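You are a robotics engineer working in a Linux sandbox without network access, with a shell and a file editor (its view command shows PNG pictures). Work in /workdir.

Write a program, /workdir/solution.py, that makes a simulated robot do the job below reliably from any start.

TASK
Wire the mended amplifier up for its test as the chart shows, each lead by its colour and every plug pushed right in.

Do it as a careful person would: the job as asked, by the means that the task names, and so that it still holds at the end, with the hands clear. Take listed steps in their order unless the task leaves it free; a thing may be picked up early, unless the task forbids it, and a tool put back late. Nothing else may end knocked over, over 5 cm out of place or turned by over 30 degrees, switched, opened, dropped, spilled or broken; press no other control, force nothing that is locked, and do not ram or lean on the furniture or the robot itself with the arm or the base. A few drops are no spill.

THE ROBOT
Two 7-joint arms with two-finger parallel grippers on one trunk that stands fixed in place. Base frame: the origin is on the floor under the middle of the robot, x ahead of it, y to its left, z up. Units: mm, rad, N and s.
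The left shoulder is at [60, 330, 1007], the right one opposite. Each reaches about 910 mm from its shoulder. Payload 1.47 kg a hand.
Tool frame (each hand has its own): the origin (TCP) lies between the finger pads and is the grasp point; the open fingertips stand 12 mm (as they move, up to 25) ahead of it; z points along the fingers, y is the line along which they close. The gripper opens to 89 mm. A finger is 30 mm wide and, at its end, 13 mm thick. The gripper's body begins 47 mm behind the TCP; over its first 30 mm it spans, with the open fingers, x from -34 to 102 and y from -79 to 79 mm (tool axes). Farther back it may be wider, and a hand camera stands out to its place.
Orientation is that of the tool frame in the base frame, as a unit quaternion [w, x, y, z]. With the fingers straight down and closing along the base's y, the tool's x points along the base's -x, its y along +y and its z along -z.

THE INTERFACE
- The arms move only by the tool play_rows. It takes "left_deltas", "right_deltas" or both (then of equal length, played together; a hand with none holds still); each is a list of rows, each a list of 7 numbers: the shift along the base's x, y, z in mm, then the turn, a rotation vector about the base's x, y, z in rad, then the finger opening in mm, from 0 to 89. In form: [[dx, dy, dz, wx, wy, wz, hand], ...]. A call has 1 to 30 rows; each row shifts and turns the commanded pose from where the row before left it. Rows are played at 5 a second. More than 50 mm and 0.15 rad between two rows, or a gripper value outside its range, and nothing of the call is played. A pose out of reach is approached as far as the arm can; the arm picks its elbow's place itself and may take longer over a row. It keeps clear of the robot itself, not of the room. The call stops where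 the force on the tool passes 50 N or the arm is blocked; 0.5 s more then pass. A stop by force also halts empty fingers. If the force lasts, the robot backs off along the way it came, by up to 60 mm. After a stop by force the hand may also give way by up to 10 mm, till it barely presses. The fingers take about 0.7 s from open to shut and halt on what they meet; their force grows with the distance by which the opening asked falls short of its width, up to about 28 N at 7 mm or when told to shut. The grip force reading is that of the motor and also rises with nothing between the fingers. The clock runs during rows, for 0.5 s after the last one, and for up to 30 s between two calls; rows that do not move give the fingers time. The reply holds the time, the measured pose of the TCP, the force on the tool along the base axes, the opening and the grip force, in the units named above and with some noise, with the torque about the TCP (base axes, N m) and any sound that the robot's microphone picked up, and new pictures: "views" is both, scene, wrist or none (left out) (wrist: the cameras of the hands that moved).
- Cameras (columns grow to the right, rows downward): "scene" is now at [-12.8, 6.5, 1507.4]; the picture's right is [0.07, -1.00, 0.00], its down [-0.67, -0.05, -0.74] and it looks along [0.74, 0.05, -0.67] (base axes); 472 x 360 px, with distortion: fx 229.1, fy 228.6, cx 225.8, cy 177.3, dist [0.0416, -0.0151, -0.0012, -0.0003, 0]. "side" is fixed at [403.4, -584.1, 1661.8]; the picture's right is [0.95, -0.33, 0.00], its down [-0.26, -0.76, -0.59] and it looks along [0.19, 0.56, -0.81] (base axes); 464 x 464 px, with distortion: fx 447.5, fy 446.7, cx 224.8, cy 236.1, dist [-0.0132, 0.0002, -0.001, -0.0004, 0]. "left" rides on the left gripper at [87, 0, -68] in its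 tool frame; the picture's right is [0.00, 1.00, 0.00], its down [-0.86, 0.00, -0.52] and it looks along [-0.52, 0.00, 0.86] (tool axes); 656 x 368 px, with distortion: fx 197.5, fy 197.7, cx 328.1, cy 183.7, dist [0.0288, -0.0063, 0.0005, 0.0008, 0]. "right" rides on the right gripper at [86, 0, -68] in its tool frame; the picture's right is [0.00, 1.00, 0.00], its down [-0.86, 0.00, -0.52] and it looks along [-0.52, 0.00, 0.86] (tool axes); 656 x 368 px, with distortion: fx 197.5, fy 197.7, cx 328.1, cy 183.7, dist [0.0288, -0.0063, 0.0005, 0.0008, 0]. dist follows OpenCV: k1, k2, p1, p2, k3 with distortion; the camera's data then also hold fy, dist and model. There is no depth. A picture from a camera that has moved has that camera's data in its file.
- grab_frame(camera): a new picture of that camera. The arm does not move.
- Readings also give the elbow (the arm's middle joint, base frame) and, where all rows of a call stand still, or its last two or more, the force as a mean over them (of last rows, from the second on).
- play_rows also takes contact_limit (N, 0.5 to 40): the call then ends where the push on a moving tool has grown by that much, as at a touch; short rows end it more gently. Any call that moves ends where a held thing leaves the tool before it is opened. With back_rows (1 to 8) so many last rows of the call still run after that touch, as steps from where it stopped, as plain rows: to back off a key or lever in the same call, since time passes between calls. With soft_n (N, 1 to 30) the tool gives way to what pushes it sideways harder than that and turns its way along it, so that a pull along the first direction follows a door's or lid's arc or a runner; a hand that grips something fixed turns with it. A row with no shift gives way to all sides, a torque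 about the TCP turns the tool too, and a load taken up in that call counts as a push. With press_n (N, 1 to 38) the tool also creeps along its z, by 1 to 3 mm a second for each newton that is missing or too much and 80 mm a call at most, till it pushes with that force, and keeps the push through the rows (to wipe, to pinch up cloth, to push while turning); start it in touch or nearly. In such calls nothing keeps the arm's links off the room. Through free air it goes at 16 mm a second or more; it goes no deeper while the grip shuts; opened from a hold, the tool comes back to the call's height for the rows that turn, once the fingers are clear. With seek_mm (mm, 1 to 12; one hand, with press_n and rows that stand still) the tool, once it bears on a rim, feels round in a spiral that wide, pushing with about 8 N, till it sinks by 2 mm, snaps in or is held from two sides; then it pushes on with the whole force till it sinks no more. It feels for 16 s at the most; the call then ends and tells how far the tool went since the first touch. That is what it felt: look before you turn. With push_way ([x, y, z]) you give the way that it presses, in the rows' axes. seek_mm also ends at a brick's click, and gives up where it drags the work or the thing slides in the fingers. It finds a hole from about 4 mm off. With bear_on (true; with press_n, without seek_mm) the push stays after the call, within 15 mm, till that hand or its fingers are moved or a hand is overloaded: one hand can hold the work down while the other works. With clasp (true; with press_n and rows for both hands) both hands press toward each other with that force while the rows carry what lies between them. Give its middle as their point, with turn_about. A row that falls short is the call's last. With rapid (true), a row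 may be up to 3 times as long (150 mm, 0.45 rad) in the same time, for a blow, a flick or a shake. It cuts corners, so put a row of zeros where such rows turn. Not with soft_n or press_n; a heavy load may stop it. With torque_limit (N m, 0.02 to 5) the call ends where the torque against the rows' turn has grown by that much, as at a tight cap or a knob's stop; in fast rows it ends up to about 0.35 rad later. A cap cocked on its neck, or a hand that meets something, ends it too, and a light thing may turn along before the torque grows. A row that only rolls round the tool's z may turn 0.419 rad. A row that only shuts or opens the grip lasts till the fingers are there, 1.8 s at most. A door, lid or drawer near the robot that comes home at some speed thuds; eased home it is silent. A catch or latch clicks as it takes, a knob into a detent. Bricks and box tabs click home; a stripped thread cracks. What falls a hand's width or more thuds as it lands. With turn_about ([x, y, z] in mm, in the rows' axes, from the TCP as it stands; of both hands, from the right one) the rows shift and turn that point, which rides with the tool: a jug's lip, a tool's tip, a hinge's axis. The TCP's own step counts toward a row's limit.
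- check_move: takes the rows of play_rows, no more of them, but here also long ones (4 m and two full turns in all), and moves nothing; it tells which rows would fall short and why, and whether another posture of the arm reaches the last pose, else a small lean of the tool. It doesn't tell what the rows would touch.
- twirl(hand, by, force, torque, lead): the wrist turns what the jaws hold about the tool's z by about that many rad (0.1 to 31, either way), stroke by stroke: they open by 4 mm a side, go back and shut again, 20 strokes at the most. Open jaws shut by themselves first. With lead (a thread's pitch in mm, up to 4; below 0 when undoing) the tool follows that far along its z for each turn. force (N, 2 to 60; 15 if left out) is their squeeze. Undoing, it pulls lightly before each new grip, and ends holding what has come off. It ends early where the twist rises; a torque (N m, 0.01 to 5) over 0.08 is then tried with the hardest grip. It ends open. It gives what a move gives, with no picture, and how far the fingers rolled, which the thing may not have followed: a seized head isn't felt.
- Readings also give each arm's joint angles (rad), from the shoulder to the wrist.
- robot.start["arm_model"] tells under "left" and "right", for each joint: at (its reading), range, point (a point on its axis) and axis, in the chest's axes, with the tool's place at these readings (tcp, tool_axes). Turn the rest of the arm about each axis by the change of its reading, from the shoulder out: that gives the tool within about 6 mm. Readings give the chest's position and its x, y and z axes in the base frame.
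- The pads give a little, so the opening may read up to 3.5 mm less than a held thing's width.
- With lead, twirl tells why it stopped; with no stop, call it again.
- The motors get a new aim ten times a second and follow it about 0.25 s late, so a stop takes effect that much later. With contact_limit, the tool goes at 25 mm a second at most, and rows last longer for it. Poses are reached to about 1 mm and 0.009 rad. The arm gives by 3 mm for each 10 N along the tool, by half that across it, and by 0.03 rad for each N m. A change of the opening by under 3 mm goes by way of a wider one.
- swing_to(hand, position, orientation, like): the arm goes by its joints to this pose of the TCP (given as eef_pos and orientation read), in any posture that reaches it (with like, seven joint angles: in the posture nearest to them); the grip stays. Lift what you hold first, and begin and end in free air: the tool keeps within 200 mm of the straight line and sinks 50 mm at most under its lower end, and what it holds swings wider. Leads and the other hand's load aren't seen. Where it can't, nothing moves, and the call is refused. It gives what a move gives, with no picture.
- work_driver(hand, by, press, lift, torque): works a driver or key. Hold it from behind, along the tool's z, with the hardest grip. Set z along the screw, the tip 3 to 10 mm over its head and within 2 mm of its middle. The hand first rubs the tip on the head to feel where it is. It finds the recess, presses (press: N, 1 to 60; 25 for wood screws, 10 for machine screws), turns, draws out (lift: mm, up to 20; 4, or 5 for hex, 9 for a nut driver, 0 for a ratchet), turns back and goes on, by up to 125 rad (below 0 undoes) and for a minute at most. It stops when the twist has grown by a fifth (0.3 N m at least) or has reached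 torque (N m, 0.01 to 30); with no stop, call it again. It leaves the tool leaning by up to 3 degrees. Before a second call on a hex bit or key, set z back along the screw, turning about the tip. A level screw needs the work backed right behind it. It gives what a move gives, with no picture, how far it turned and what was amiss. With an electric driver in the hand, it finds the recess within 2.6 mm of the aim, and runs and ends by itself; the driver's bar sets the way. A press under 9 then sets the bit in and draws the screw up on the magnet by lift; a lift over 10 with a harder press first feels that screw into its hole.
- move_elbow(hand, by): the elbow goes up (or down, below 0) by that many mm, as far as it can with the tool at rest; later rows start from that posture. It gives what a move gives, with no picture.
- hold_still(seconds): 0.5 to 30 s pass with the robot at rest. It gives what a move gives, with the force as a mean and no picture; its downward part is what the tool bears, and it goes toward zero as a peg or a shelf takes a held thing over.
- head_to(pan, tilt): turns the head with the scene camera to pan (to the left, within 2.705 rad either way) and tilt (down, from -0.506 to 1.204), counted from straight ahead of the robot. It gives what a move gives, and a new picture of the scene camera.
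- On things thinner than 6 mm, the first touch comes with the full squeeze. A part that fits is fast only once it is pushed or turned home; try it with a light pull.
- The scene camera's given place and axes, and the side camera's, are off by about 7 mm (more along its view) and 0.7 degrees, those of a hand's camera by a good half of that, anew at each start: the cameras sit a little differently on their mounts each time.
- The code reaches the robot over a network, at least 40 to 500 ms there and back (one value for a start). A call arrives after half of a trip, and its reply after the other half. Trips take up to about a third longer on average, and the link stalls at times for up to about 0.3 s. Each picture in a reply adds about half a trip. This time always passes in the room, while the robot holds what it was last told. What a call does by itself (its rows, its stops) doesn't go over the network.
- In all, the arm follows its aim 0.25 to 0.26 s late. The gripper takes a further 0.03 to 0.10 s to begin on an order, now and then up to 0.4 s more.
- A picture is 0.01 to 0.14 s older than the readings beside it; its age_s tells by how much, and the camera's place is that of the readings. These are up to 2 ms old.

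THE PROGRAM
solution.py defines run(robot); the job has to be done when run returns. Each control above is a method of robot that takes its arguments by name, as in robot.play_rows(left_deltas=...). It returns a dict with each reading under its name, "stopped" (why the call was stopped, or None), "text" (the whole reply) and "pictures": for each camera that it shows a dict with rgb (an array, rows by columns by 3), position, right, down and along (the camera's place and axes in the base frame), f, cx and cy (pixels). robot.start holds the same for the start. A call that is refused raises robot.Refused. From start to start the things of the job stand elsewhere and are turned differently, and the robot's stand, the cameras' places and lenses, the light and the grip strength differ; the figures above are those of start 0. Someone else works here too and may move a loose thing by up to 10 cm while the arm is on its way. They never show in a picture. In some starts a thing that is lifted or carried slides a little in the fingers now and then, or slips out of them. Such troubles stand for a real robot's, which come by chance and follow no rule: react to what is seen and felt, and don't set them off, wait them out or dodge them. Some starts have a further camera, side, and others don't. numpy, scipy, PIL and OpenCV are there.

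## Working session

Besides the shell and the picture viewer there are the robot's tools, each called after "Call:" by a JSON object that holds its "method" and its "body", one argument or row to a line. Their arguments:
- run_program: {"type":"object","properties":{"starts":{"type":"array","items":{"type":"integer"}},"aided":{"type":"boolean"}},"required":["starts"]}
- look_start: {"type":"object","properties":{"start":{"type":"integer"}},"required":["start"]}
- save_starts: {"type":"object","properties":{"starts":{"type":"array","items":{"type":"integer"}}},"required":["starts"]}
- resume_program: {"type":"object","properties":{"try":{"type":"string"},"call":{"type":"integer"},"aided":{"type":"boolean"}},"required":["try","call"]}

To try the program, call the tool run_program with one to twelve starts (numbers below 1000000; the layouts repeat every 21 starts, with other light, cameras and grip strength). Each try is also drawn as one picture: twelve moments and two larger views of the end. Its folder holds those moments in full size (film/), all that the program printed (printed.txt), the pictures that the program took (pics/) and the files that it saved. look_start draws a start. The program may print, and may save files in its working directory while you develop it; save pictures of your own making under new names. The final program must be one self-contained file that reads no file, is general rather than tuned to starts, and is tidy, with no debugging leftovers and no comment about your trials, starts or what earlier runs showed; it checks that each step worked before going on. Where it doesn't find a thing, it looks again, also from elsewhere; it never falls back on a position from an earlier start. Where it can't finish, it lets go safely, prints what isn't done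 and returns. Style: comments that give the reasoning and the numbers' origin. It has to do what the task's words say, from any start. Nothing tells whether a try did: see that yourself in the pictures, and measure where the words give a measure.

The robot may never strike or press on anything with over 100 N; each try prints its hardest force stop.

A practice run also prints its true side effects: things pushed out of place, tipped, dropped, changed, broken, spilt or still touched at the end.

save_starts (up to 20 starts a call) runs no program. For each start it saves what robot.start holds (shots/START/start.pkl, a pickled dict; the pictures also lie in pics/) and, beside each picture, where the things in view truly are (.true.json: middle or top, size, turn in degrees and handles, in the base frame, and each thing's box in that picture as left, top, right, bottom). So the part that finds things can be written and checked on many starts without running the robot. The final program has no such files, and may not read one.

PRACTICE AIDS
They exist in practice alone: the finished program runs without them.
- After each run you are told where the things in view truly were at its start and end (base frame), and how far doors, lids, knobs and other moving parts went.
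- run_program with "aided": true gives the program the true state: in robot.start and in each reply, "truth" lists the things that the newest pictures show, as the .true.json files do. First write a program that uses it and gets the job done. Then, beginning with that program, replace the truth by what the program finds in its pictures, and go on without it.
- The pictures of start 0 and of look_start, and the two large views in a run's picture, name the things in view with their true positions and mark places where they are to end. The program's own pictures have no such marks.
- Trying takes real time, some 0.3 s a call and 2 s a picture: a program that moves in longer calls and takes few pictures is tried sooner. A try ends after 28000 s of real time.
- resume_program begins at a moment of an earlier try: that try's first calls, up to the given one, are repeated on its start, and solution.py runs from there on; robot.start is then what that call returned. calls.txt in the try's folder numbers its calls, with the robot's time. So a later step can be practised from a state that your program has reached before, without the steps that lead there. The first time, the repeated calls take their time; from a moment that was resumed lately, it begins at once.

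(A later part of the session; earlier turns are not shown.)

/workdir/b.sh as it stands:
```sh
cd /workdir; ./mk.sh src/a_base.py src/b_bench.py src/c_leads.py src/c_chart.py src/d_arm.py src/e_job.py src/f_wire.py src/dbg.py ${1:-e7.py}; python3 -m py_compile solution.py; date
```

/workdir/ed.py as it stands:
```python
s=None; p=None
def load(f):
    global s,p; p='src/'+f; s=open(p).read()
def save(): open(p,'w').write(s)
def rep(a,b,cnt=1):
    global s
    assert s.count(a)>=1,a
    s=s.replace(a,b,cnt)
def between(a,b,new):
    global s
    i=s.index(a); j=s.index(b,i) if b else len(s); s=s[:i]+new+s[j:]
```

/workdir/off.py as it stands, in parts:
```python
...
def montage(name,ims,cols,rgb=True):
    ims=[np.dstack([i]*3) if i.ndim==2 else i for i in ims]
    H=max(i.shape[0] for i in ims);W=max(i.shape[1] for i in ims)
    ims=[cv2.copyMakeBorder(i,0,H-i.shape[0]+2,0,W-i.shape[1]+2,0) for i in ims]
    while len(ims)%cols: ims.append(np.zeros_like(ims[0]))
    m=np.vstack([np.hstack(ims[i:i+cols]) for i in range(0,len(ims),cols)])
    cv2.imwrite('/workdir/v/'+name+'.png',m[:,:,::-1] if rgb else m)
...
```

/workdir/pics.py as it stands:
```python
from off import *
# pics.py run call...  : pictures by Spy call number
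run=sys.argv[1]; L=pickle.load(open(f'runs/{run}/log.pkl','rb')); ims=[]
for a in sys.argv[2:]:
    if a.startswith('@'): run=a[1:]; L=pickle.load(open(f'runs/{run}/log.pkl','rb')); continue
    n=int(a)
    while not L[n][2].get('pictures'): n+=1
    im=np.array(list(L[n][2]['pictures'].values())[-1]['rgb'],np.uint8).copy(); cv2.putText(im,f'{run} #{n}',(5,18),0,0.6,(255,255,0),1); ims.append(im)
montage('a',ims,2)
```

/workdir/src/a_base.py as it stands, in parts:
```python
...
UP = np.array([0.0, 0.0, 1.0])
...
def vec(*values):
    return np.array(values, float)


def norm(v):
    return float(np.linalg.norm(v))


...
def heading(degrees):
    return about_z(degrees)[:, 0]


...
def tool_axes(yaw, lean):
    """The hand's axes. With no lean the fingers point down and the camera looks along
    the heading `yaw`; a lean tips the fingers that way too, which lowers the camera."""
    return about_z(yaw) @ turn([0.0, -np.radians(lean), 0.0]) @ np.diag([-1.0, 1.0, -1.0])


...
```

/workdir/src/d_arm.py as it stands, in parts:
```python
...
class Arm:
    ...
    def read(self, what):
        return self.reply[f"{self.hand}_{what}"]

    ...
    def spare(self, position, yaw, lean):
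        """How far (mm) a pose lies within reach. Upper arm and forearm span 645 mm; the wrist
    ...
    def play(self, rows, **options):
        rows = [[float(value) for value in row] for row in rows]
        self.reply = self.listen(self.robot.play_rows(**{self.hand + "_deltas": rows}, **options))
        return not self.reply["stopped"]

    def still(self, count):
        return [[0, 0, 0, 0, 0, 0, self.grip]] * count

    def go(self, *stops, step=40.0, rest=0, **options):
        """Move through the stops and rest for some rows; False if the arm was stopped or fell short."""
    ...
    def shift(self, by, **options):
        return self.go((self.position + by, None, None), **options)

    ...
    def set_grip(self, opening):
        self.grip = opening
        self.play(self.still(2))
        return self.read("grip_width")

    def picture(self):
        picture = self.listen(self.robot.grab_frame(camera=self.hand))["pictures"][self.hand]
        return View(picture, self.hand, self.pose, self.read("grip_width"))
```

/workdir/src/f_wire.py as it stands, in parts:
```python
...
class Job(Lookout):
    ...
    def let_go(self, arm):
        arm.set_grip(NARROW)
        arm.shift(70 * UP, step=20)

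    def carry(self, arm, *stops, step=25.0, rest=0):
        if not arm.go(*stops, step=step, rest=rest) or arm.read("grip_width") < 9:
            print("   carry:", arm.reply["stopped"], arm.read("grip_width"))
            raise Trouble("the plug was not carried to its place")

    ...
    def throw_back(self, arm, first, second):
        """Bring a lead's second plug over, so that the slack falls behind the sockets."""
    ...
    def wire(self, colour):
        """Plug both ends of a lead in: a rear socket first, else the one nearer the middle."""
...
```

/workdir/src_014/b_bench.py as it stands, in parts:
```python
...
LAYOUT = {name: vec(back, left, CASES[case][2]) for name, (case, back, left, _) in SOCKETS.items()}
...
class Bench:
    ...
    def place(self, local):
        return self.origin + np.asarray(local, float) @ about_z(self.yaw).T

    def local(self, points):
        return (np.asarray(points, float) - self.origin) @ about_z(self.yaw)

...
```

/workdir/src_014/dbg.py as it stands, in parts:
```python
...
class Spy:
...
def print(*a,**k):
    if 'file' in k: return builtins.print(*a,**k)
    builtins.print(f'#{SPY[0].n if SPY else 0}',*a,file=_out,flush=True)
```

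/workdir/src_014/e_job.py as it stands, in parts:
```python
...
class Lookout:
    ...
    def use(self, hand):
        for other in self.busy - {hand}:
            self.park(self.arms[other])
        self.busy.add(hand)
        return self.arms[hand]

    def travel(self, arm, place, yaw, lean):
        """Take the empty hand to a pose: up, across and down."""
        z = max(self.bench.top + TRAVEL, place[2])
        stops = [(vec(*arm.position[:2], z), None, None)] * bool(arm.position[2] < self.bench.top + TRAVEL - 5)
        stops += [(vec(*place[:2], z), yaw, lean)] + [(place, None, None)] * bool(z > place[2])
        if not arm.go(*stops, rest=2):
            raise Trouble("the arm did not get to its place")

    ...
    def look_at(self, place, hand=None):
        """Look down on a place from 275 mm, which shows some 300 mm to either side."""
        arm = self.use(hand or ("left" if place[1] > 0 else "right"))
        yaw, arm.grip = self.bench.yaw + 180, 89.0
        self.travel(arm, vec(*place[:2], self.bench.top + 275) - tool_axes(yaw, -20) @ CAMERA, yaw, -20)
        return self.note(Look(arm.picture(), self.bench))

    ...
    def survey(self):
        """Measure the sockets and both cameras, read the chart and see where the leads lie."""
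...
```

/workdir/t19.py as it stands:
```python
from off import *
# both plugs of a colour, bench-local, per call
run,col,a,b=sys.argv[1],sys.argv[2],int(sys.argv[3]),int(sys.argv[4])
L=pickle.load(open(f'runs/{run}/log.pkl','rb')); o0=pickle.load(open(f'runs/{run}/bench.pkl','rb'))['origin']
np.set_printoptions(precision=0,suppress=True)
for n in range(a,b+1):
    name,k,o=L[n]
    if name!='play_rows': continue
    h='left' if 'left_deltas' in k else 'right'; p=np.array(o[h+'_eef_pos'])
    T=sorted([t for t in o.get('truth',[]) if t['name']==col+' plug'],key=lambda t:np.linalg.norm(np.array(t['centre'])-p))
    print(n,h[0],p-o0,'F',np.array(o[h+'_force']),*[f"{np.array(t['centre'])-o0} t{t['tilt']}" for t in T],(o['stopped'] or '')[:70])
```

View /workdir/v/a.png

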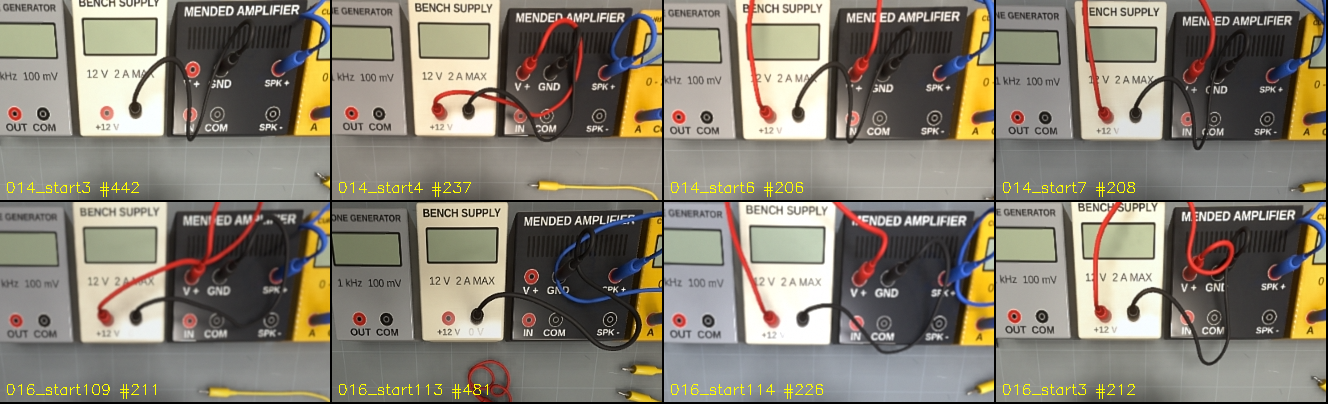

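```bash
cd /workdir && sed -n '10,200p' runs/016_start113/notes.txt | awk '{n=substr($1,2)+0} n<275' | grep -v "gauge\|entry\|seek" | sed 's/ \+/ /g' | cut -c1-140 | head -60; python3 pics.py 016_start113 54 110 194 212 238 244
```

```text
#21 red look [-105.2 -40.6] [(564,-31,747.7 y87 d0 s0.89), (616,-35,747.7 y87 d0 s0.84)]
#21 left takes (564,-31,747.7 y87 d0 s0.89) cost -2 flip 0 lean None
#27 measured (564,-31,748.3 y87 d-0 s0.88) low 0.6
#30 take: short 0.2 past 5.3 width 11.4 shoulder [-20.3 -0. 24.5] angle 7.9
#30 trail at [-143. 155. 0.]
#49 push: snap True proud -0.3 F 3.1 w 11.4 [-1.1 -0.1 9.2] -0.3* [-8.9 2.6 17.3] -0.3* [-2.9 0.3 14.5] -0.2*
#54 AFTER amplifier V+
#58 red look [-108. 120.] [(637,79,747.7 y-180 d0 s0.71)]
#60 red look [-90. 200.] []
#62 red look [-90. -0.] [(637,81,747.7 y-174 d0 s0.68)]
#64 red look [ 0. 420.] []
#68 red look [ -90. -200.] []
#70 red look [ -0. -420.] []
#70 rearrange inf inf [(684,80,744.2 y-175 d0 s1.00), 0]
#70 unplug amplifier V+
#78 ['heard: pop']
#79 put down 26 [-71.3 31.1 130. ] -173
#88 red look [-92.8 26.8] [(590,36,747.7 y178 d0 s0.80)]
#88 left takes (590,36,747.7 y178 d0 s0.80) cost 23 flip 0 lean None
#92 measured (591,36,751.7 y178 d15 s0.80) low -0.4
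#95 take: short -0.2 past 9.8 width 11.6 shoulder [-20.1 0. 19.1] angle 15.6
#95 trail at [-143. 155. 0.]
#113 push: snap True proud 0.2 F 2.7 w 11.4 [-7.2 5.1 12. ] 0.3* [-5. 5.6 13.3] 0.2* [-2.3 3.6 15.8] 0.2*
#118 AFTER amplifier V+
#122 red look [-108. 120.] [(631,55,747.7 y-160 d0 s0.67)]
#124 red look [-90. 200.] [(630,49,747.7 y-175 d0 s0.68)]
#126 red look [-90. -0.] [(629,62,747.7 y-140 d0 s0.87)]
#126 rearrange inf inf []
#126 unplug amplifier V+
#132 ['heard: pop']
#133 put down 26 [-71.3 31.1 130. ] -173
#142 red look [-94. 27.] [(591,36,747.7 y177 d0 s0.80), (632,85,747.7 y179 d0 s0.68)]
#144 red look [-90. -0.] [(591,36,747.7 y179 d0 s0.82)]
#144 left takes (591,36,747.7 y179 d0 s0.82) cost 19 flip 0 lean None
#148 measured (592,36,753.0 y179 d18 s0.78) low -0.2
#151 take: short -1.3 past 10.8 width 12.0 shoulder [-18.3 0. 18.6] angle 17.7
#151 trail at [-143. 155. 0.]
#169 push: snap True proud 1.7 F 1.5 w 11.6 [-7. 4.3 15.3] 1.9 [-4.8 3.4 18.8] 1.7*
#173 ['heard: pop']
#182 push: snap True proud 1.0 F 2.1 w 11.4 [-3.5 2. 14. ] 1.1*
#186 ['heard: pop']
#197 push: snap True proud 0.8 F -1.0 w 11.7 [-6.8 4.2 9.2] 4.7 [-4.3 2.8 13.3] 1.3* [-4.3 2.3 15.5] 0.9*
#202 AFTER amplifier V+
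#206 red look [-108. 120.] [(627,93,747.7 y-163 d0 s0.75)]
#208 red look [-90. 200.] [(625,86,747.7 y179 d0 s0.77)]
#210 red look [-90. -0.] [(625,102,747.7 y-139 d0 s0.86)]
#210 rearrange inf inf [(677,79,744.2 y178 d0 s1.00), 0]
#210 unplug amplifier V+
#216 ['heard: pop']
#217 put down 26 [-71.3 31.1 130. ] -173
#226 red look [-94.7 27.6] [(630,87,747.7 y-17 d0 s0.90), (581,46,747.7 y101 d0 s0.69)]
#226 rearrange inf 581.16134252789 [(603,95,744.2 y-15 d0 s1.00), 0]
#232 put down 14 [-102.2 64.6 90. ] -171
#241 red look [-143.8 57.3] [(531,77,747.7 y156 d0 s0.96), (561,95,747.7 y-128 d0 s0.69)]
#241 left takes (531,77,747.7 y156 d0 s0.96) cost 198 flip 0 lean None
#245 measured (530,77,748.8 y156 d1 s0.96) low 0.8
#247 take: short 11.2 past -5.8 width 22.0 shoulder [-19.5 0. 35.7] angle 8.1
#249 TROUBLE red lead: the fingers did not close on one plug
#253 red look [-139. 67.9] [(530,77,747.7 y157 d0 s0.96), (561,95,747.7 y-128 d0 s0.70)]
#253 left takes (530,77,747.7 y157 d0 s0.96) cost 499 flip 0 lean None
```

View /workdir/v/a.png

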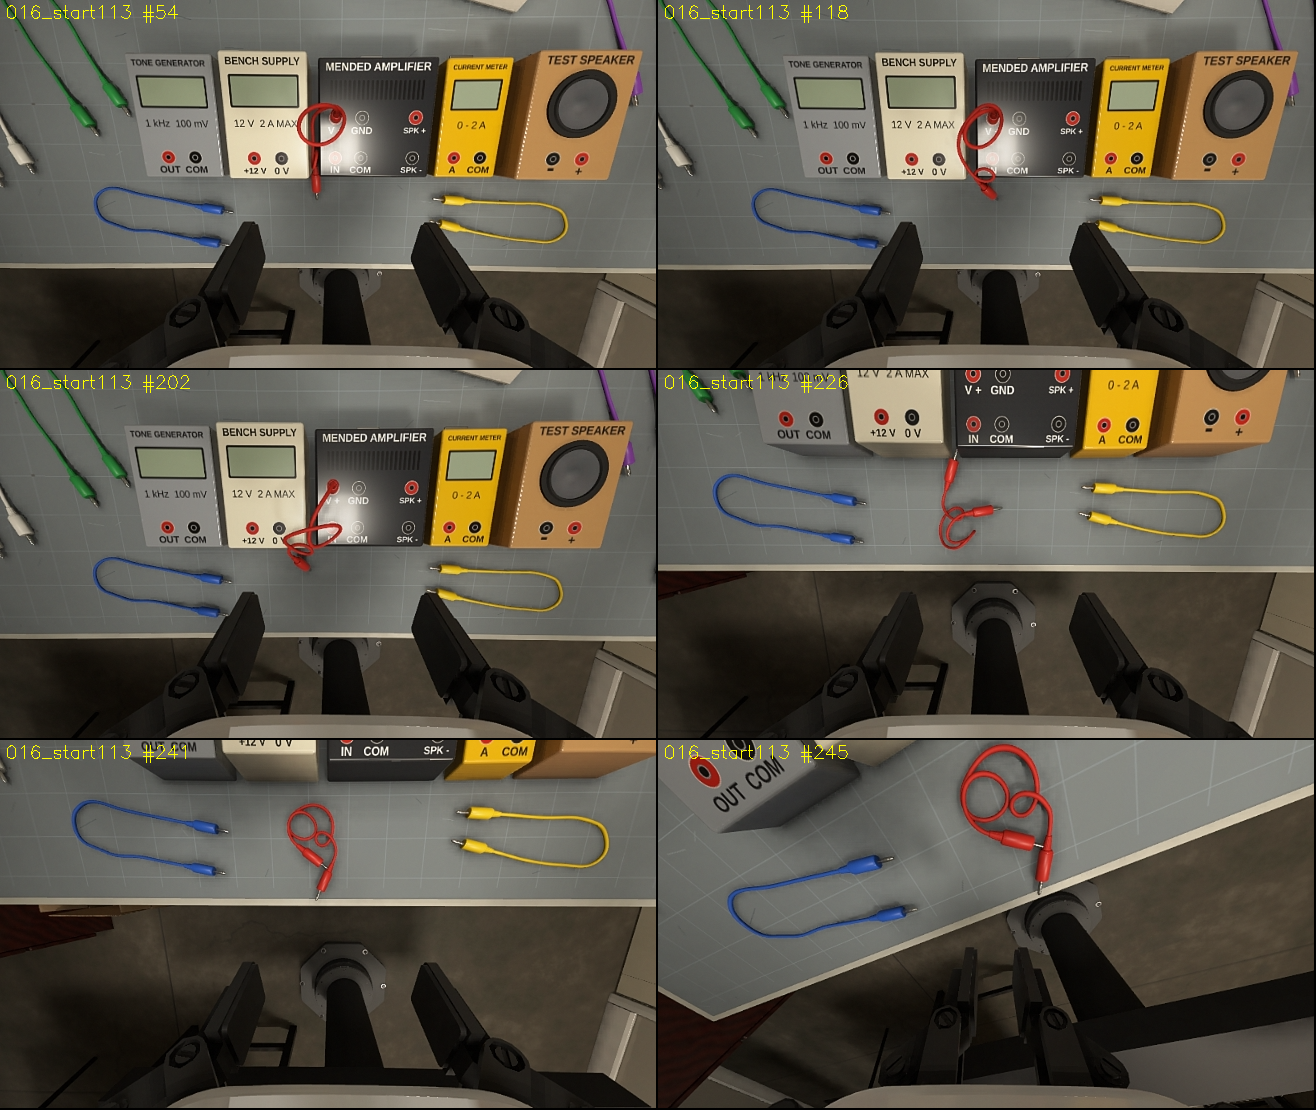

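```bash
cd /workdir && python3 - <<'E'
import pickle,glob,numpy as np
for s in range(20):
    try: st=pickle.load(open(f'shots/{s}/start.pkl','rb'))
    except Exception as e: print(s,e); continue
    import json
    T={}
    for f in glob.glob(f'shots/{s}/pics/*.true.json'):
        d=json.load(open(f)); d=d if isinstance(d,list) else d.get('things',d)
        for t in d:
            if 'lead' in t['name']: T[t['name'].split()[0]]=(np.round(t.get('size',[0])).astype(int).tolist())
    print(s,{k:v for k,v in T.items() if v[-1]>13 or max(v)<150})
E
python3 t19.py 016_start113 red 30 40 | cut -c1-130; python3 pics.py 016_start113 21 25
```

```text
0 {'red': [0], 'black': [0], 'yellow': [0], 'green': [0], 'blue': [0], 'white': [0]}
1 {'red': [0], 'black': [0], 'yellow': [0], 'green': [0], 'blue': [0], 'white': [0]}
2 {'red': [0], 'black': [0], 'yellow': [0], 'green': [0], 'blue': [0], 'white': [0]}
3 {'red': [0], 'black': [0], 'yellow': [0], 'green': [0], 'blue': [0], 'white': [0]}
4 {'red': [0], 'black': [0], 'yellow': [0], 'green': [0], 'blue': [0], 'white': [0]}
5 {'red': [0], 'black': [0], 'yellow': [0], 'green': [0], 'blue': [0], 'white': [0]}
6 {'red': [0], 'black': [0], 'yellow': [0], 'green': [0], 'blue': [0], 'white': [0]}
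7 {'red': [0], 'black': [0], 'yellow': [0], 'green': [0], 'blue': [0], 'white': [0]}
8 {'red': [0], 'black': [0], 'yellow': [0], 'green': [0], 'blue': [0], 'white': [0]}
9 {'red': [0], 'black': [0], 'yellow': [0], 'green': [0], 'blue': [0], 'white': [0]}
10 {'red': [0], 'black': [0], 'yellow': [0], 'green': [0], 'blue': [0], 'white': [0]}
11 {'red': [0], 'black': [0], 'yellow': [0], 'green': [0], 'blue': [0], 'white': [0]}
12 {'red': [0], 'black': [0], 'yellow': [0], 'green': [0], 'blue': [0], 'white': [0]}
13 {'red': [0], 'black': [0], 'yellow': [0], 'green': [0], 'blue': [0], 'white': [0]}
14 {'red': [0], 'black': [0], 'yellow': [0], 'green': [0], 'blue': [0], 'white': [0]}
15 {'red': [0], 'black': [0], 'yellow': [0], 'green': [0], 'blue': [0], 'white': [0]}
16 {'red': [0], 'black': [0], 'yellow': [0], 'green': [0], 'blue': [0], 'white': [0]}
17 {'red': [0], 'black': [0], 'yellow': [0], 'green': [0], 'blue': [0], 'white': [0]}
18 {'red': [0], 'black': [0], 'yellow': [0], 'green': [0], 'blue': [0], 'white': [0]}
19 {'red': [0], 'black': [0], 'yellow': [0], 'green': [0], 'blue': [0], 'white': [0]}
30 l [-107.  -49.   27.] F [ 0.  0. -0.] [-106.  -32.    6.] t90 [-53. -35.   6.] t90 
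31 l [-122.   90.  400.] F [-1. -0.  0.] [-118.   90.  374.] t42 [-100.   82.  256.] t16 
32 l [-185.  154.  399.] F [-1.  1. -0.] [-181.  154.  373.] t42 [-159.  163.  260.] t20 
33 l [-185.  154.  400.] F [ 0.  0. -1.] [-181.  154.  373.] t42 [-146.  170.  261.] t17 
34 l [-188.   66.  240.] F [-1. -0. -1.] [-184.   66.  213.] t42 [-147.  106.  114.] t26 
35 l [-159.   26.  150.] F [ 1. -0. -1.] [-139.   27.  133.] t0 [-134.   60.   43.] t19 
36 l [-150.  -64.  124.] F [ 0. -0.  0.] [-129.  -63.  107.] t0 [-124.  -54.   20.] t21 
37 l [-150. -104.  127.] F [-0. -0. -0.] [-129. -104.  110.] t0 [-122.  -75.   21.] t20 
38 l [-72.  45. 124.] F [-0. -0.  0.] [-51.  46. 107.] t0 [-47.  52.  20.] t21 
39 l [-71.  45.  88.] F [-1. -0.  0.] [-50.  46.  72.] t0 [-44.  57.  18.] t33 
40 l [12. 45. 89.] F [-0. -0. -0.] [33. 46. 72.] t0 [-43.  65.  14.] t54 
```

View /workdir/v/a.png

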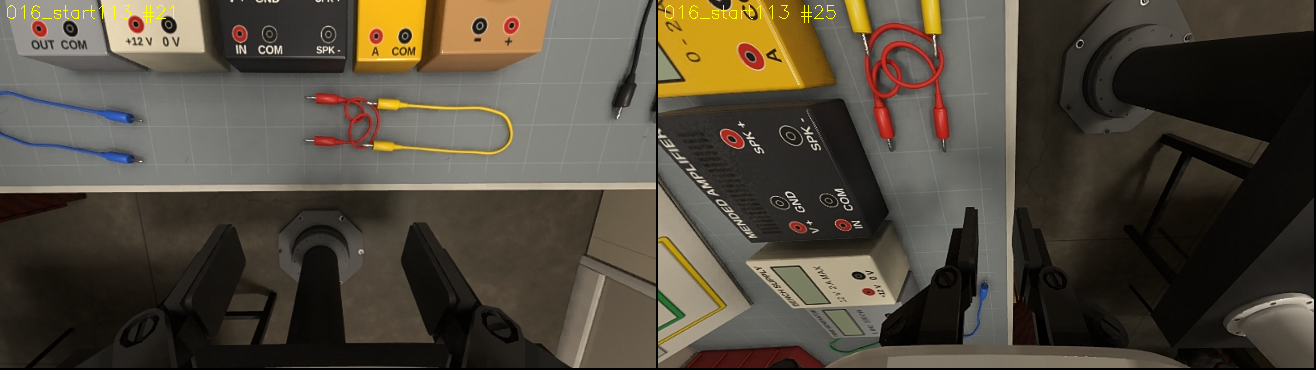

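```bash
cd /workdir && ls shots | tr '\n' ' '; python3 - <<'E'
import pickle,glob,numpy as np,json
for s in sorted(map(int,__import__('os').listdir('shots'))):
    T={}
    for f in glob.glob(f'shots/{s}/pics/*.true.json'):
        d=json.load(open(f)); d=d if isinstance(d,list) else d.get('things',d)
        for t in d:
            if 'lead' in t['name']: T[t['name'].split()[0]]=t
    if s==8: print(T['red'])
    o={k:v.get('centre',v.get('middle')) for k,v in T.items()}
    print(s,{k:v for k,v in o.items() if v[2]>745.5 or v[2]<742.5},end='; ')
E
```

```text
0 1 10 11 12 13 14 15 16 17 18 19 2 3 4 5 6 7 8 9 0 {}; 1 {}; 2 {}; 3 {}; 4 {}; 5 {}; 6 {}; 7 {}; {'name': 'red test lead', 'centre': [587.0, -76.0, 751.0], 'corners': [[607.0, -94.0, 744.0], [615.0, -56.0, 748.0], [563.0, -53.0, 748.0], [561.0, -90.0, 744.0]], 'top_z': 763.0, 'box': [203, 184, 229, 213]}
8 {'red': [587.0, -76.0, 751.0]}; 9 {}; 10 {'green': [773.0, 340.0, 746.0]}; 11 {}; 12 {}; 13 {}; 14 {}; 15 {}; 16 {}; 17 {}; 18 {}; 19 {}; 
```

```bash
cd /workdir && python3 - <<'E'
import pickle,glob,numpy as np,json,cv2
from off import montage
ims=[]
for s in range(20):
    T={}
    for f in glob.glob(f'shots/{s}/pics/*.true.json'):
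        d=json.load(open(f)); d=d if isinstance(d,list) else d.get('things',d)
        for t in d:
            if 'lead' in t['name']: T[t['name'].split()[0]]=t
    o={}
    for k,t in T.items():
        c=np.array(t['corners']); e=sorted([np.linalg.norm(c[0]-c[1]),np.linalg.norm(c[1]-c[2])])
        if e[1]<120 or t['top_z']>751: o[k]=(round(e[1]),round(e[0]),t['top_z'])
    if o: print(s,o)
    st=pickle.load(open(f'shots/{s}/start.pkl','rb')); im=np.array(st['pictures']['scene']['rgb'],np.uint8)
    im=im[105:255,40:432].copy(); cv2.putText(im,str(s),(3,14),0,0.5,(255,255,0),1); ims.append(im)
montage('a',ims,4)
E
```

```text
5 {'blue': (111, 57, 748.0)}
8 {'red': (52, 39, 763.0)}
17 {'red': (94, 65, 748.0)}
```

View /workdir/v/a.png

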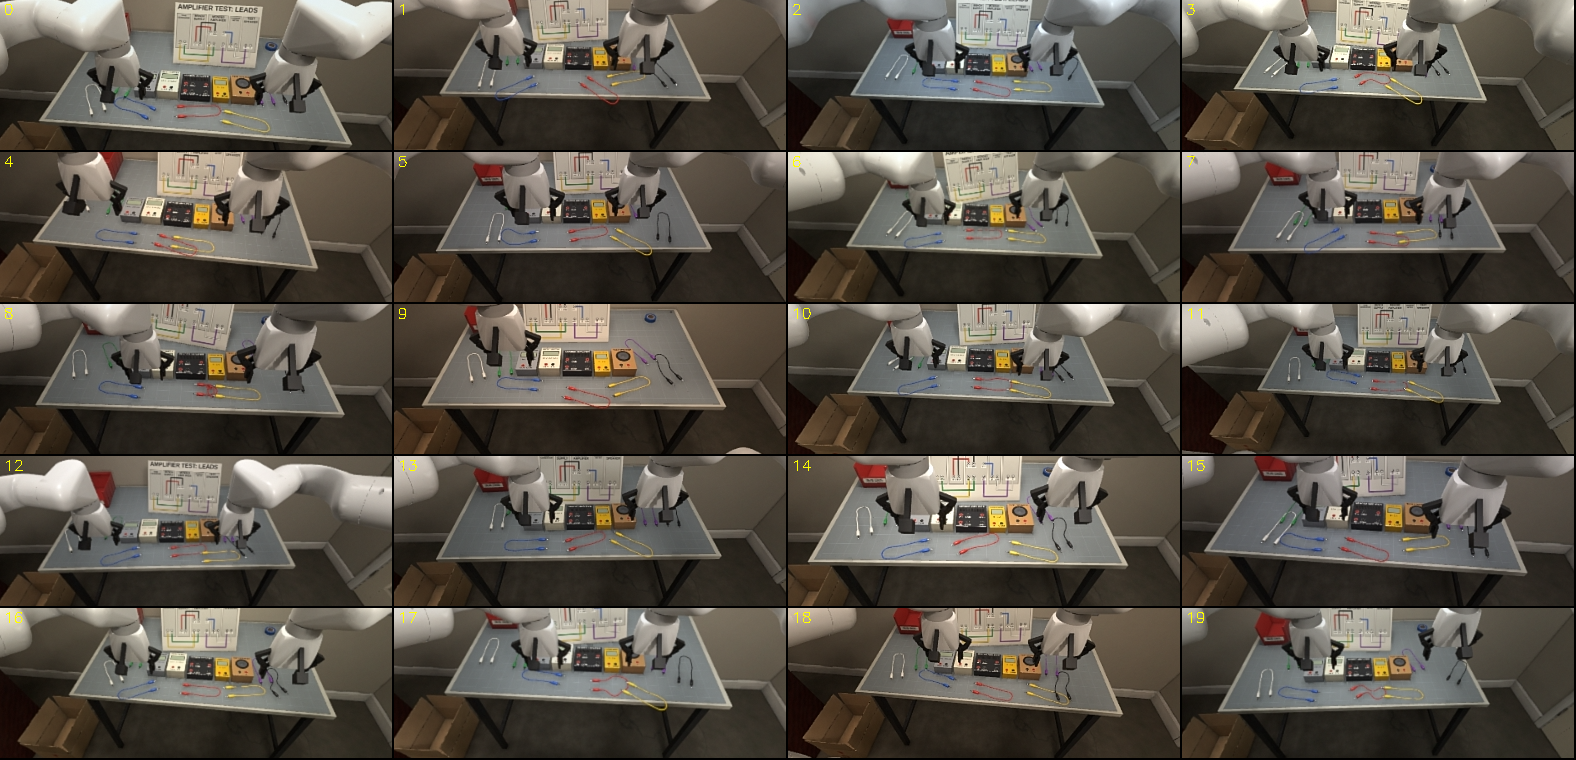

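```bash
cd /workdir && cat e8.py res.py mk.sh; sed -n '52,56p' runs/016_start113/calls.txt; python3 t19.py 016_start113 red 50 53 | cut -c1-130
```

```text
def run(robot):
    import base64
    robot=Spy(robot); job=Job(robot); bench=job.bench
    bench.__dict__.update(pickle.loads(base64.b64decode("gASVZAUAAAAAAAB9lCiMBm9yaWdpbpSMFm51bXB5Ll9jb3JlLm11bHRpYXJyYXmUjAxfcmVjb25zdHJ1Y3SUk5SMBW51bXB5lIwHbmRhcnJheZSTlEsAhZRDAWKUh5RSlChLAUsDhZRoBYwFZHR5cGWUk5SMAmY4lImIh5RSlChLA4wBPJROTk5K/////0r/////SwB0lGKJQxh3YK6MKOyEQEb3xwNJRCJAa3Hvlg0wh0CUdJRijAN5YXeUaAKMBnNjYWxhcpSTlGgRQwj+nYNTt2+Tv5SGlFKUjAZtb3VudHOUfZQojARsZWZ0lGgEaAdLAIWUaAmHlFKUKEsBSwaFlGgRiUMwHrEUb2ntD0A+AksR0xETQB0YhEoDPOG/U19hfa/g9b9niBZ41DXtP6PK5E5lkghAlHSUYowFcmlnaHSUaARoB0sAhZRoCYeUUpQoSwFLBoWUaBGJQzBsVH5E0gQDQFAPewhdnwNAvXURScosF8BFuPA9zyAHwF4oSS1+KQdAjdd2x9bC+7+UdJRidYwHb2Zmc2V0c5R9lCiMDWdlbmVyYXRvciBPVVSUaARoB0sAhZRoCYeUUpQoSwFLA4WUaBGJQxgm3NWMkeGrvyoNILgL19I/QHMvVsZZ3z+UdJRijA1nZW5lcmF0b3IgQ09NlGgEaAdLAIWUaAmHlFKUKEsBSwOFlGgRiUMY3RfHXINgsr/udTptwrjRPxqOmwSwC9o/lHSUYowMc3VwcGx5ICsxMiBWlGgEaAdLAIWUaAmHlFKUKEsBSwOFlGgRiUMYimCgOP1hoL+KBS5VYyjSP+7sEB2D37c/lHSUYowKc3VwcGx5IDAgVpRoBGgHSwCFlGgJh5RSlChLAUsDhZRoEYlDGOTogkYv9au/TYjl+dCYxj9t1Mmvquy1P5R0lGKMDGFtcGxpZmllciBWK5RoBGgHSwCFlGgJh5RSlChLAUsDhZRoEYlDGJ8Hk0sh/Lc/9VAByc+uk7+BU3suf6O5v5R0lGKMDWFtcGxpZmllciBHTkSUaARoB0sAhZRoCYeUUpQoSwFLA4WUaBGJQxiYpJdiXdW2P6gQjCz4VcO/bfQd+LlewL+UdJRijA5hbXBsaWZpZXIgU1BLK5RoBGgHSwCFlGgJh5RSlChLAUsDhZRoEYlDGExPIANoroe/WvWbV9niyr/9VxZnmpiDv5R0lGKMDGFtcGxpZmllciBJTpRoBGgHSwCFlGgJh5RSlChLAUsDhZRoEYlDGNOevwJbBJo/epWWncKBhL/6KrKam/+xv5R0lGKMDWFtcGxpZmllciBDT02UaARoB0sAhZRoCYeUUpQoSwFLA4WUaBGJQxiUDBRk/qShP/ItgmopAqo/Zf7ks28twz+UdJRijA5hbXBsaWZpZXIgU1BLLZRoBGgHSwCFlGgJh5RSlChLAUsDhZRoEYlDGDIgSd7WFZE/V4fmG4OxsL8YPt9qtfO1v5R0lGKMB21ldGVyIEGUaARoB0sAhZRoCYeUUpQoSwFLA4WUaBGJQxgXxdWnALurP3ngeYgSHL2/ISQxW+ybzr+UdJRijAltZXRlciBDT02UaARoB0sAhZRoCYeUUpQoSwFLA4WUaBGJQxiqnk7xpGDsvtYp+qOxFri/pe/uS7Xrsb+UdJRijAlzcGVha2VyIC2UaARoB0sAhZRoCYeUUpQoSwFLA4WUaBGJQxjxBPpWO4Sav2/QTmH4gsa/x909EKzOz7+UdJRijAlzcGVha2VyICuUaARoB0sAhZRoCYeUUpQoSwFLA4WUaBGJQxjmsxxKxDCwv8Xe/E6Hgs6/3Wr4e4x/0L+UdJRidYwJc2lnaHRpbmdzlF2UdS4=")));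 pickle.dump(bench.__dict__,open('bench.pkl','wb'))
    job.chart=KNOWN
    job.grid = level_grid(bench.place((10, 10, 2)), 176, 584, 2.0, bench.yaw); job.litter = {c: np.zeros(job.grid.shape[:2], bool) for c in COLOURS}
    job.last_seen={c:bench.place((-90,0,0)) for c in COLOURS}
    for f in "red,blue,black,yellow".split(','):
        for c in KNOWN:
            for n in KNOWN[c]:
                if f in (c,n): job.filled[n]=c
    job.busy={h for h in HANDS if job.arms[h].position[2]<1050}
    try:
        globals()['TRIES']=3; job.wire('purple'); job.look_at(bench.place((10,0,0)))
    except Exception:
        import traceback; print('CRASH',traceback.format_exc())
    finally:
        robot.save()
# res.py run "filled colours/sockets" "code": builds a driver that goes on from a recorded moment
import sys,pickle,base64,subprocess
run,filled,code=sys.argv[1:4]
b=base64.b64encode(open(f'runs/{run}/bench.pkl','rb').read()).decode()
open('e8.py','w').write(f'''def run(robot):
    import base64
    robot=Spy(robot); job=Job(robot); bench=job.bench
    bench.__dict__.update(pickle.loads(base64.b64decode("{b}"))); pickle.dump(bench.__dict__,open('bench.pkl','wb'))
    job.chart=KNOWN

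    job.last_seen={{c:bench.place((-90,0,0)) for c in COLOURS}}
    for f in "{filled}".split(','):
        for c in KNOWN:
            for n in KNOWN[c]:
                if f in (c,n): job.filled[n]=c
    job.busy={{h for h in HANDS if job.arms[h].position[2]<1050}}
    try:
        {code}
    except Exception:
        import traceback; print('CRASH',traceback.format_exc())
    finally:
        robot.save()
''')
subprocess.run(['bash','b.sh','e8.py'])
#!/bin/bash
cat "$@" > /workdir/solution.py
52 135.8 s play_rows
53 138.8 s play_rows
54 139.0 s grab_frame
55 140.3 s play_rows
56 142.2 s swing_to
50 l [24. 46. 64.] F [-1. -1. -0.] [45. 46. 48.] t0 [-43.  71.   8.] t73 
51 l [-21.  46.  71.] F [0. 0. 0.] [45. 46. 48.] t0 [-43.  71.   8.] t73 
52 l [-129.   49.  103.] F [1. 0. 0.] [-43.  71.   8.] t73 [45. 46. 48.] t0 
53 l [-43.  47. 181.] F [0. 0. 0.] [45. 46. 48.] t0 [-43.  71.   8.] t73 
```

```bash
cd /workdir && cat > body.txt <<'E'
job.filled={'amplifier V+':'red'}; arm=job.use('left')
        def plugs(): return sorted([np.array(t['centre']) for t in robot.log[-1][2]['truth'] if t['name']=='red plug'],key=lambda c:c[2])
        job.look_at(bench.place((-60,60,0)),'left'); c=plugs()[0]; print('plug',bench.local(c))
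        ax=tool_axes(180,-40); tipat=vec(c[0]-12,c[1],bench.top+10); place=tipat-25*ax[:,2]
        arm.grip=30.0; job.travel(arm,place+vec(-30,0,70),180,-40); arm.picture()
        arm.go((place+vec(-5,0,15),None,None),step=15); arm.go((place-2*UP,None,None),step=2,contact_limit=3); print('width',arm.set_grip(0.0),bench.local(arm.position))
        arm.shift(vec(-20,0,30),step=5,contact_limit=4)
        for y in (120,170,210,240,270,300):
            ok=arm.go((bench.place((-130,y,70)),None,None),step=5,contact_limit=3); arm.play(arm.still(5))
            print(y,ok,bench.local(arm.position),arm.read('mean force'),[bench.local(p) for p in plugs()])
            if not ok: break
        arm.picture()
        arm.go((bench.place((-120,200,70)),None,None),step=10); arm.go((bench.place((-120,200,15)),None,None),step=3,contact_limit=3); job.let_go(arm)
        job.look_at(bench.place((-60,120,0)),'left'); print([bench.local(p) for p in plugs()])
E
python3 res.py 016_start113 "" "$(cat body.txt)"
```

```text
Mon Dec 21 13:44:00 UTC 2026
```

Call:
{"method": "resume_program", "body": {
  "try": "016_start113",
  "call": 54,
  "aided": true
}}

```text
start 113: the program ran to its end; ended at 186 s after 27 calls; force stops 0; side effects: none; picture: runs/017_start113/film.png
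truly, at the start (base frame, mm): red test lead middle [587.0, -76.0, 751.0]; red plug middle [617.0, -26.0, 748.0], turned 176.0 degrees; red plug middle [565.0, -23.0, 748.0], turned 176.0 degrees; black test lead middle [714.0, -439.0, 745.0]; black plug middle [609.0, -403.0, 748.0], turned -96.0 degrees; black plug middle [604.0, -454.0, 748.0], turned -96.0 degrees; yellow test lead middle [577.0, -209.0, 745.0]; yellow plug middle [610.0, -104.0, 748.0], turned 176.0 degrees; yellow plug middle [558.0, -100.0, 748.0], turned 176.0 degrees; green test lead middle [819.0, 404.0, 745.0]; green plug middle [712.0, 375.0, 748.0], turned -61.0 degrees; green plug middle [737.0, 329.0, 748.0], turned -61.0 degrees; blue test lead middle [588.0, 330.0, 745.0]; blue plug middle [542.0, 229.0, 748.0], turned -11.0 degrees; blue plug middle [593.0, 220.0, 748.0], turned -11.0 degrees; white test lead middle [753.0, 534.0, 745.0]
truly, at the end (base frame, mm): red test lead middle [694.0, 72.0, 805.0]; red plug middle [626.0, 76.0, 749.0], turned -113.0 degrees; red plug middle [715.0, 55.0, 790.0], turned -91.0 degrees; black test lead middle [714.0, -439.0, 745.0]; black plug middle [609.0, -403.0, 748.0], turned -96.0 degrees; black plug middle [604.0, -454.0, 748.0], turned -96.0 degrees; yellow test lead middle [578.0, -209.0, 745.0]; yellow plug middle [610.0, -104.0, 748.0], turned 176.0 degrees; yellow plug middle [573.0, -102.0, 748.0], turned 166.0 degrees; green test lead middle [819.0, 404.0, 745.0]; green plug middle [712.0, 375.0, 748.0], turned -61.0 degrees; green plug middle [737.0, 329.0, 748.0], turned -61.0 degrees; blue test lead middle [587.0, 330.0, 745.0]; blue plug middle [541.0, 230.0, 748.0], turned -11.0 degrees; blue plug middle [593.0, 220.0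, 748.0], turned -11.0 degrees; white test lead middle [753.0, 534.0, 745.0]
```

```bash
cd /workdir && cat runs/017_start113/notes.txt | sed 's/ \+/ /g' | cut -c1-190; python3 pics.py 017_start113 2 4 20 27
```

```text
#2 plug [-43.6 66.7 6.8]
#7 width 0.2 [-71.8 65. 28.6]
#10 120 True [-130. 120. 70.] [0.14, 0.1, 0.0] [array([-43.6, 66.7, 6.8]), array([45.4, 45.7, 47.8])]
#12 170 True [-130. 170. 70.] [0.11, 0.07, -0.17] [array([-43.6, 66.7, 6.8]), array([45.4, 45.7, 47.8])]
#14 210 True [-130. 210. 70.] [-0.17, -0.22, 0.2] [array([-43.6, 66.7, 6.8]), array([45.4, 45.7, 47.8])]
#16 240 True [-130. 240. 70.] [-0.19, -0.1, -0.05] [array([-43.6, 66.7, 6.8]), array([45.4, 45.7, 47.8])]
#18 270 True [-130. 270. 70.] [-0.02, 0.0, 0.05] [array([-43.6, 66.7, 6.8]), array([45.4, 45.7, 47.8])]
#20 300 True [-130. 300. 70.] [0.05, -0.1, -0.05] [array([-43.6, 66.7, 6.8]), array([45.4, 45.7, 47.8])]
#27 [array([-43.6, 66.7, 6.8]), array([45.4, 45.7, 47.8])]
#27 real time 36
```

View /workdir/v/a.png

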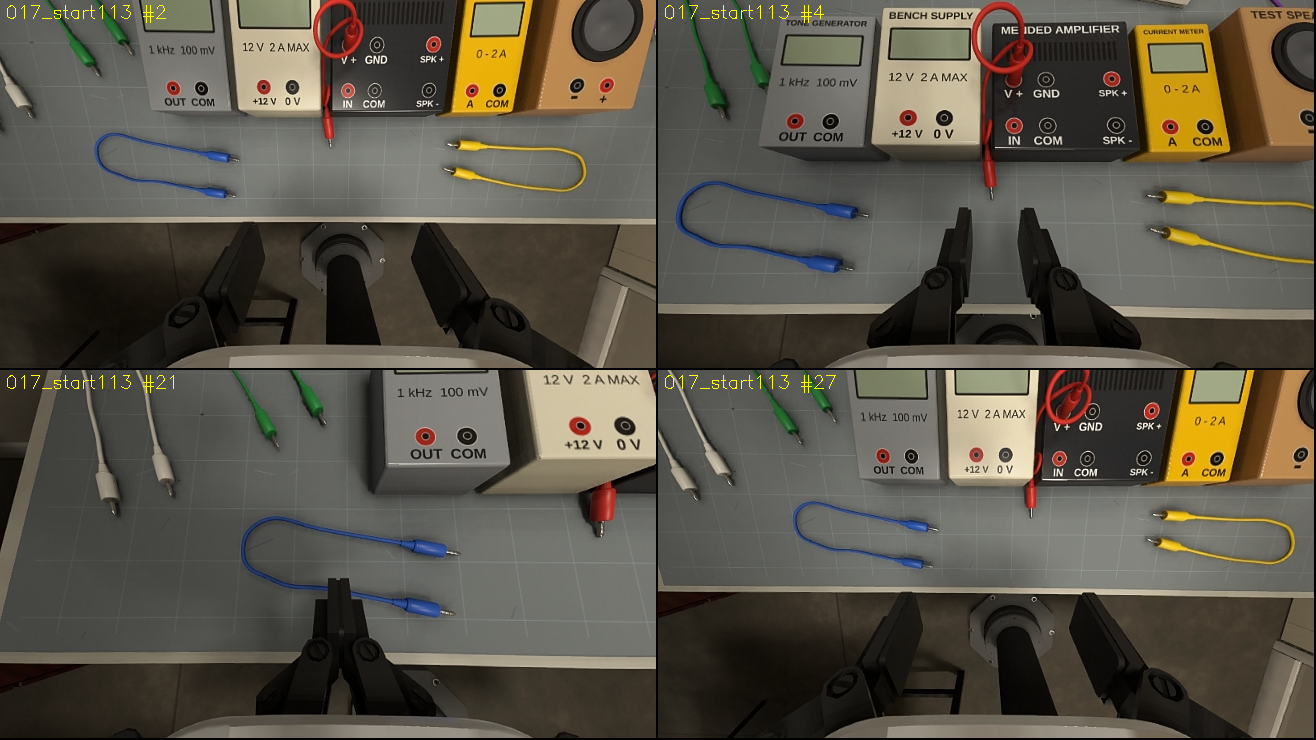

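```bash
cd /workdir && sed -i 's/ax=tool_axes(180,-40); tipat=vec(c\[0\]-12,c\[1\],bench.top+10)/ax=tool_axes(180,-12); tipat=vec(c[0]-0.5,c[1],bench.top+3)/; s/place+vec(-30,0,70),180,-40/place+vec(-30,0,70),180,-12/; s/place+vec(-5,0,15)/place+vec(-2,0,18)/' body.txt && python3 res.py 016_start113 "" "$(cat body.txt)"
```

```text
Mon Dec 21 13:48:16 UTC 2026
```

Call:
{"method": "resume_program", "body": {
  "try": "016_start113",
  "call": 54,
  "aided": true
}}

```text
start 113: the program ran to its end; ended at 186 s after 27 calls; force stops 0; side effects: none; picture: runs/018_start113/film.png
truly, at the start (base frame, mm): red test lead middle [587.0, -76.0, 751.0]; red plug middle [617.0, -26.0, 748.0], turned 176.0 degrees; red plug middle [565.0, -23.0, 748.0], turned 176.0 degrees; black test lead middle [714.0, -439.0, 745.0]; black plug middle [609.0, -403.0, 748.0], turned -96.0 degrees; black plug middle [604.0, -454.0, 748.0], turned -96.0 degrees; yellow test lead middle [577.0, -209.0, 745.0]; yellow plug middle [610.0, -104.0, 748.0], turned 176.0 degrees; yellow plug middle [558.0, -100.0, 748.0], turned 176.0 degrees; green test lead middle [819.0, 404.0, 745.0]; green plug middle [712.0, 375.0, 748.0], turned -61.0 degrees; green plug middle [737.0, 329.0, 748.0], turned -61.0 degrees; blue test lead middle [588.0, 330.0, 745.0]; blue plug middle [542.0, 229.0, 748.0], turned -11.0 degrees; blue plug middle [593.0, 220.0, 748.0], turned -11.0 degrees; white test lead middle [753.0, 534.0, 745.0]
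truly, at the end (base frame, mm): red test lead middle [673.0, 142.0, 804.0]; red plug middle [560.0, 200.0, 749.0], turned 99.0 degrees; red plug middle [715.0, 55.0, 790.0], turned -90.0 degrees; black test lead middle [714.0, -439.0, 745.0]; black plug middle [609.0, -403.0, 748.0], turned -96.0 degrees; black plug middle [604.0, -454.0, 748.0], turned -96.0 degrees; yellow test lead middle [578.0, -209.0, 745.0]; yellow plug middle [610.0, -104.0, 748.0], turned 176.0 degrees; yellow plug middle [573.0, -102.0, 748.0], turned 166.0 degrees; green test lead middle [819.0, 404.0, 745.0]; green plug middle [712.0, 375.0, 748.0], turned -61.0 degrees; green plug middle [737.0, 329.0, 748.0], turned -61.0 degrees; blue test lead middle [588.0, 331.0, 745.0]; blue plug middle [542.0, 232.0, 748.0], turned -11.0 degrees; blue plug middle [593.0, 220.0, 748.0], turned -11.0 degrees; white test lead middle [753.0, 534.0, 745.0]
```

```bash
cd /workdir && cat runs/018_start113/notes.txt | sed 's/ \+/ /g; s/array//g' | cut -c1-150; python3 pics.py 018_start113 20 27
```

```text
#2 plug [-43.6 66.7 6.8]
#7 width 12.1 [-49.9 65.3 27.3]
#10 120 True [-130. 120. 70.] [0.47, -0.17, -0.07] [([45.4, 45.7, 47.8]), ([-123.6, 119.7, 48.8])]
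#12 170 True [-130. 170. 70.] [0.72, -0.68, -0.03] [([45.4, 45.7, 47.8]), ([-123.6, 169.7, 48.8])]
#14 210 True [-130. 210. 70.] [-0.04, -0.37, 0.09] [([45.4, 45.7, 47.8]), ([-123.6, 209.7, 49.8])]
#16 240 True [-130. 240. 70.] [-0.06, -0.28, -0.15] [([45.4, 45.7, 47.8]), ([-123.6, 239.7, 48.8])]
#18 270 True [-130. 270. 70.] [0.25, -0.39, -0.02] [([45.4, 45.7, 47.8]), ([-123.6, 268.7, 49.8])]
#20 300 True [-130. 300. 70.] [0.26, -0.53, 0.12] [([45.4, 45.7, 47.8]), ([-124.7, 300.7, 48.8])]
#27 [([-109.6, 190.7, 6.8]), ([45.4, 45.7, 47.8])]
#27 real time 60
```

View /workdir/v/a.png

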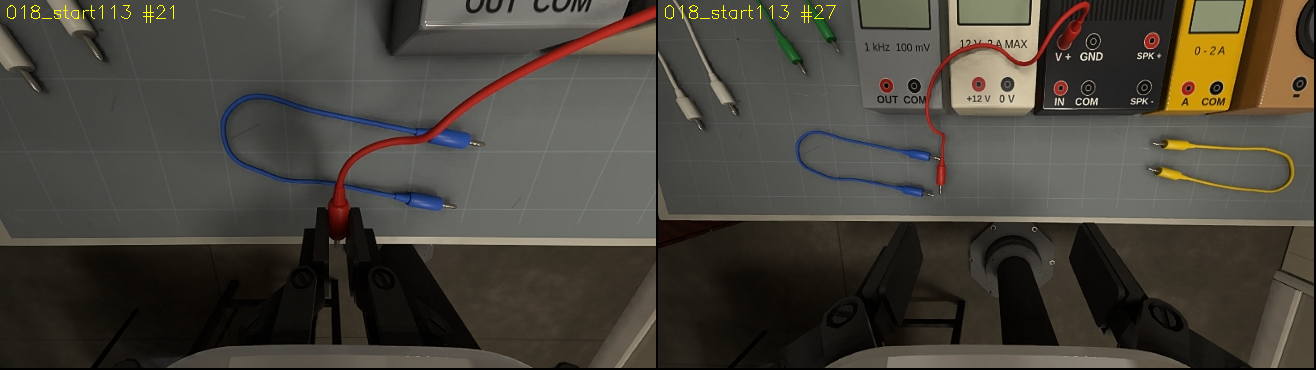

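```bash
cd /workdir && grep -h "chart \[" runs/01[2346]*/notes.txt | sed 's/array//g; s/ \+/ /g' | awk '{print $3,$4,$5}' | tr '\n' ' ' | cut -c1-500; echo; python3 - <<'E'
import pickle
for s in (0,1,2,5,6,7):
    st=pickle.load(open(f'/workdir/shots/{s}/start.pkl','rb')); print(s,st['left_eef_pos'],st['pictures']['left']['f'])
E
cat > p3.py <<'E'
import ed
ed.load('f_wire.py')
ed.between('    def throw_back(','    # ---- at the socket','''    def throw_back(self, arm, first, second):
        """Bring a lead's second plug over, so that the slack falls behind the sockets."""
        bench, here, goal = self.bench, self.bench.local(arm.position), LAYOUT[second]
        tie = LAYOUT[first] * (1, 1, 0)
        side = np.sign(here[1] - tie[1])
        far = tie + VAR["far"] * heading(side * VAR["way"])
        print("   throw back from", here, "by", far)
        self.carry(arm, (bench.place((here[0] + 10, here[1] + 0.2 * (tie[1] - here[1]), 110)), None, None),
                   (bench.place((-50, tie[1] + side * 150, 200)), bench.yaw + 180, -20),
                   (bench.place((tie[0], tie[1] + side * 160, 220)), None, -30))
        for reach in np.linspace(1, 0.5, 11):
            place = bench.place(tie + reach * (far - tie) + 200 * UP)
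            if arm.spare(place, bench.yaw + 180 + side * VAR["turn"], -30) > 10:
                break
        self.carry(arm, (place, bench.yaw + 180 + side * VAR["turn"], None),
                   (bench.place((tie[0] + 60, goal[1] + side * 70, VAR["low"])), None, None),
                   (bench.place((-40, goal[1], VAR["low"] - 10)), None, -45))

''')
ed.save()
E
python3 p3.py; cat > e10.py <<'E'
VAR={}
def run(robot):
    key=round(robot.start['left_eef_pos'][0])
    V={KEY0:(dict(far=200,way=60,turn=0,low=160),'red black blue'),KEY1:(dict(far=200,way=60,turn=0,low=160),'black red blue'),
       KEY2:(dict(far=200,way=60,turn=45,low=140),'red black blue'),KEY3:(dict(far=200,way=60,turn=45,low=140),'black red blue')}[key]
    VAR.update(V[0])
    robot=Spy(robot); job=Job(robot); print(V)
    try:
        job.survey()
        b=dict(job.bench.__dict__); b['sightings']=[]; pickle.dump(b,open('bench.pkl','wb'))
        for c in V[1].split(): job.wire(c)
        arm=job.use('left'); job.travel(arm,job.bench.place((-130,60,150)),180,-70); arm.picture()
    except Exception:
        import traceback; print('CRASH',traceback.format_exc())
    finally:
        robot.save()
E
```

```text
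[([225. , -83. [([155. , -6. [([195. , -71. [([199., -96., 3.]), [([190., 40., 8.]), [([160., -36., -5.]), [([186., -74., 0.]), [([190., -55., 17.]), [([158., -35., -5.]), [([186., -74., 0.]), [([190., -55., 17.]), [([203., -46., -5.]), [([186., -74., 0.]), [([217. , 41. [([212. , 55. [([158. , -37. 

0 [413.3, 208.0, 1031.4] 197.5
1 [413.8, 206.9, 1040.4] 197.5
2 [373.7, 116.7, 1089.9] 197.5
5 [373.5, 118.5, 1090.6] 197.5
6 [435.8, 156.0, 1014.3] 197.5
7 [445.0, 126.7, 1023.0] 197.5
```

```bash
cd /workdir && sed -i 's/KEY0/413/; s/KEY1/436/; s/KEY2/445/; s/KEY3/374/' e10.py && bash b.sh e10.py
```

```text
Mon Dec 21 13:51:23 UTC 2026
```

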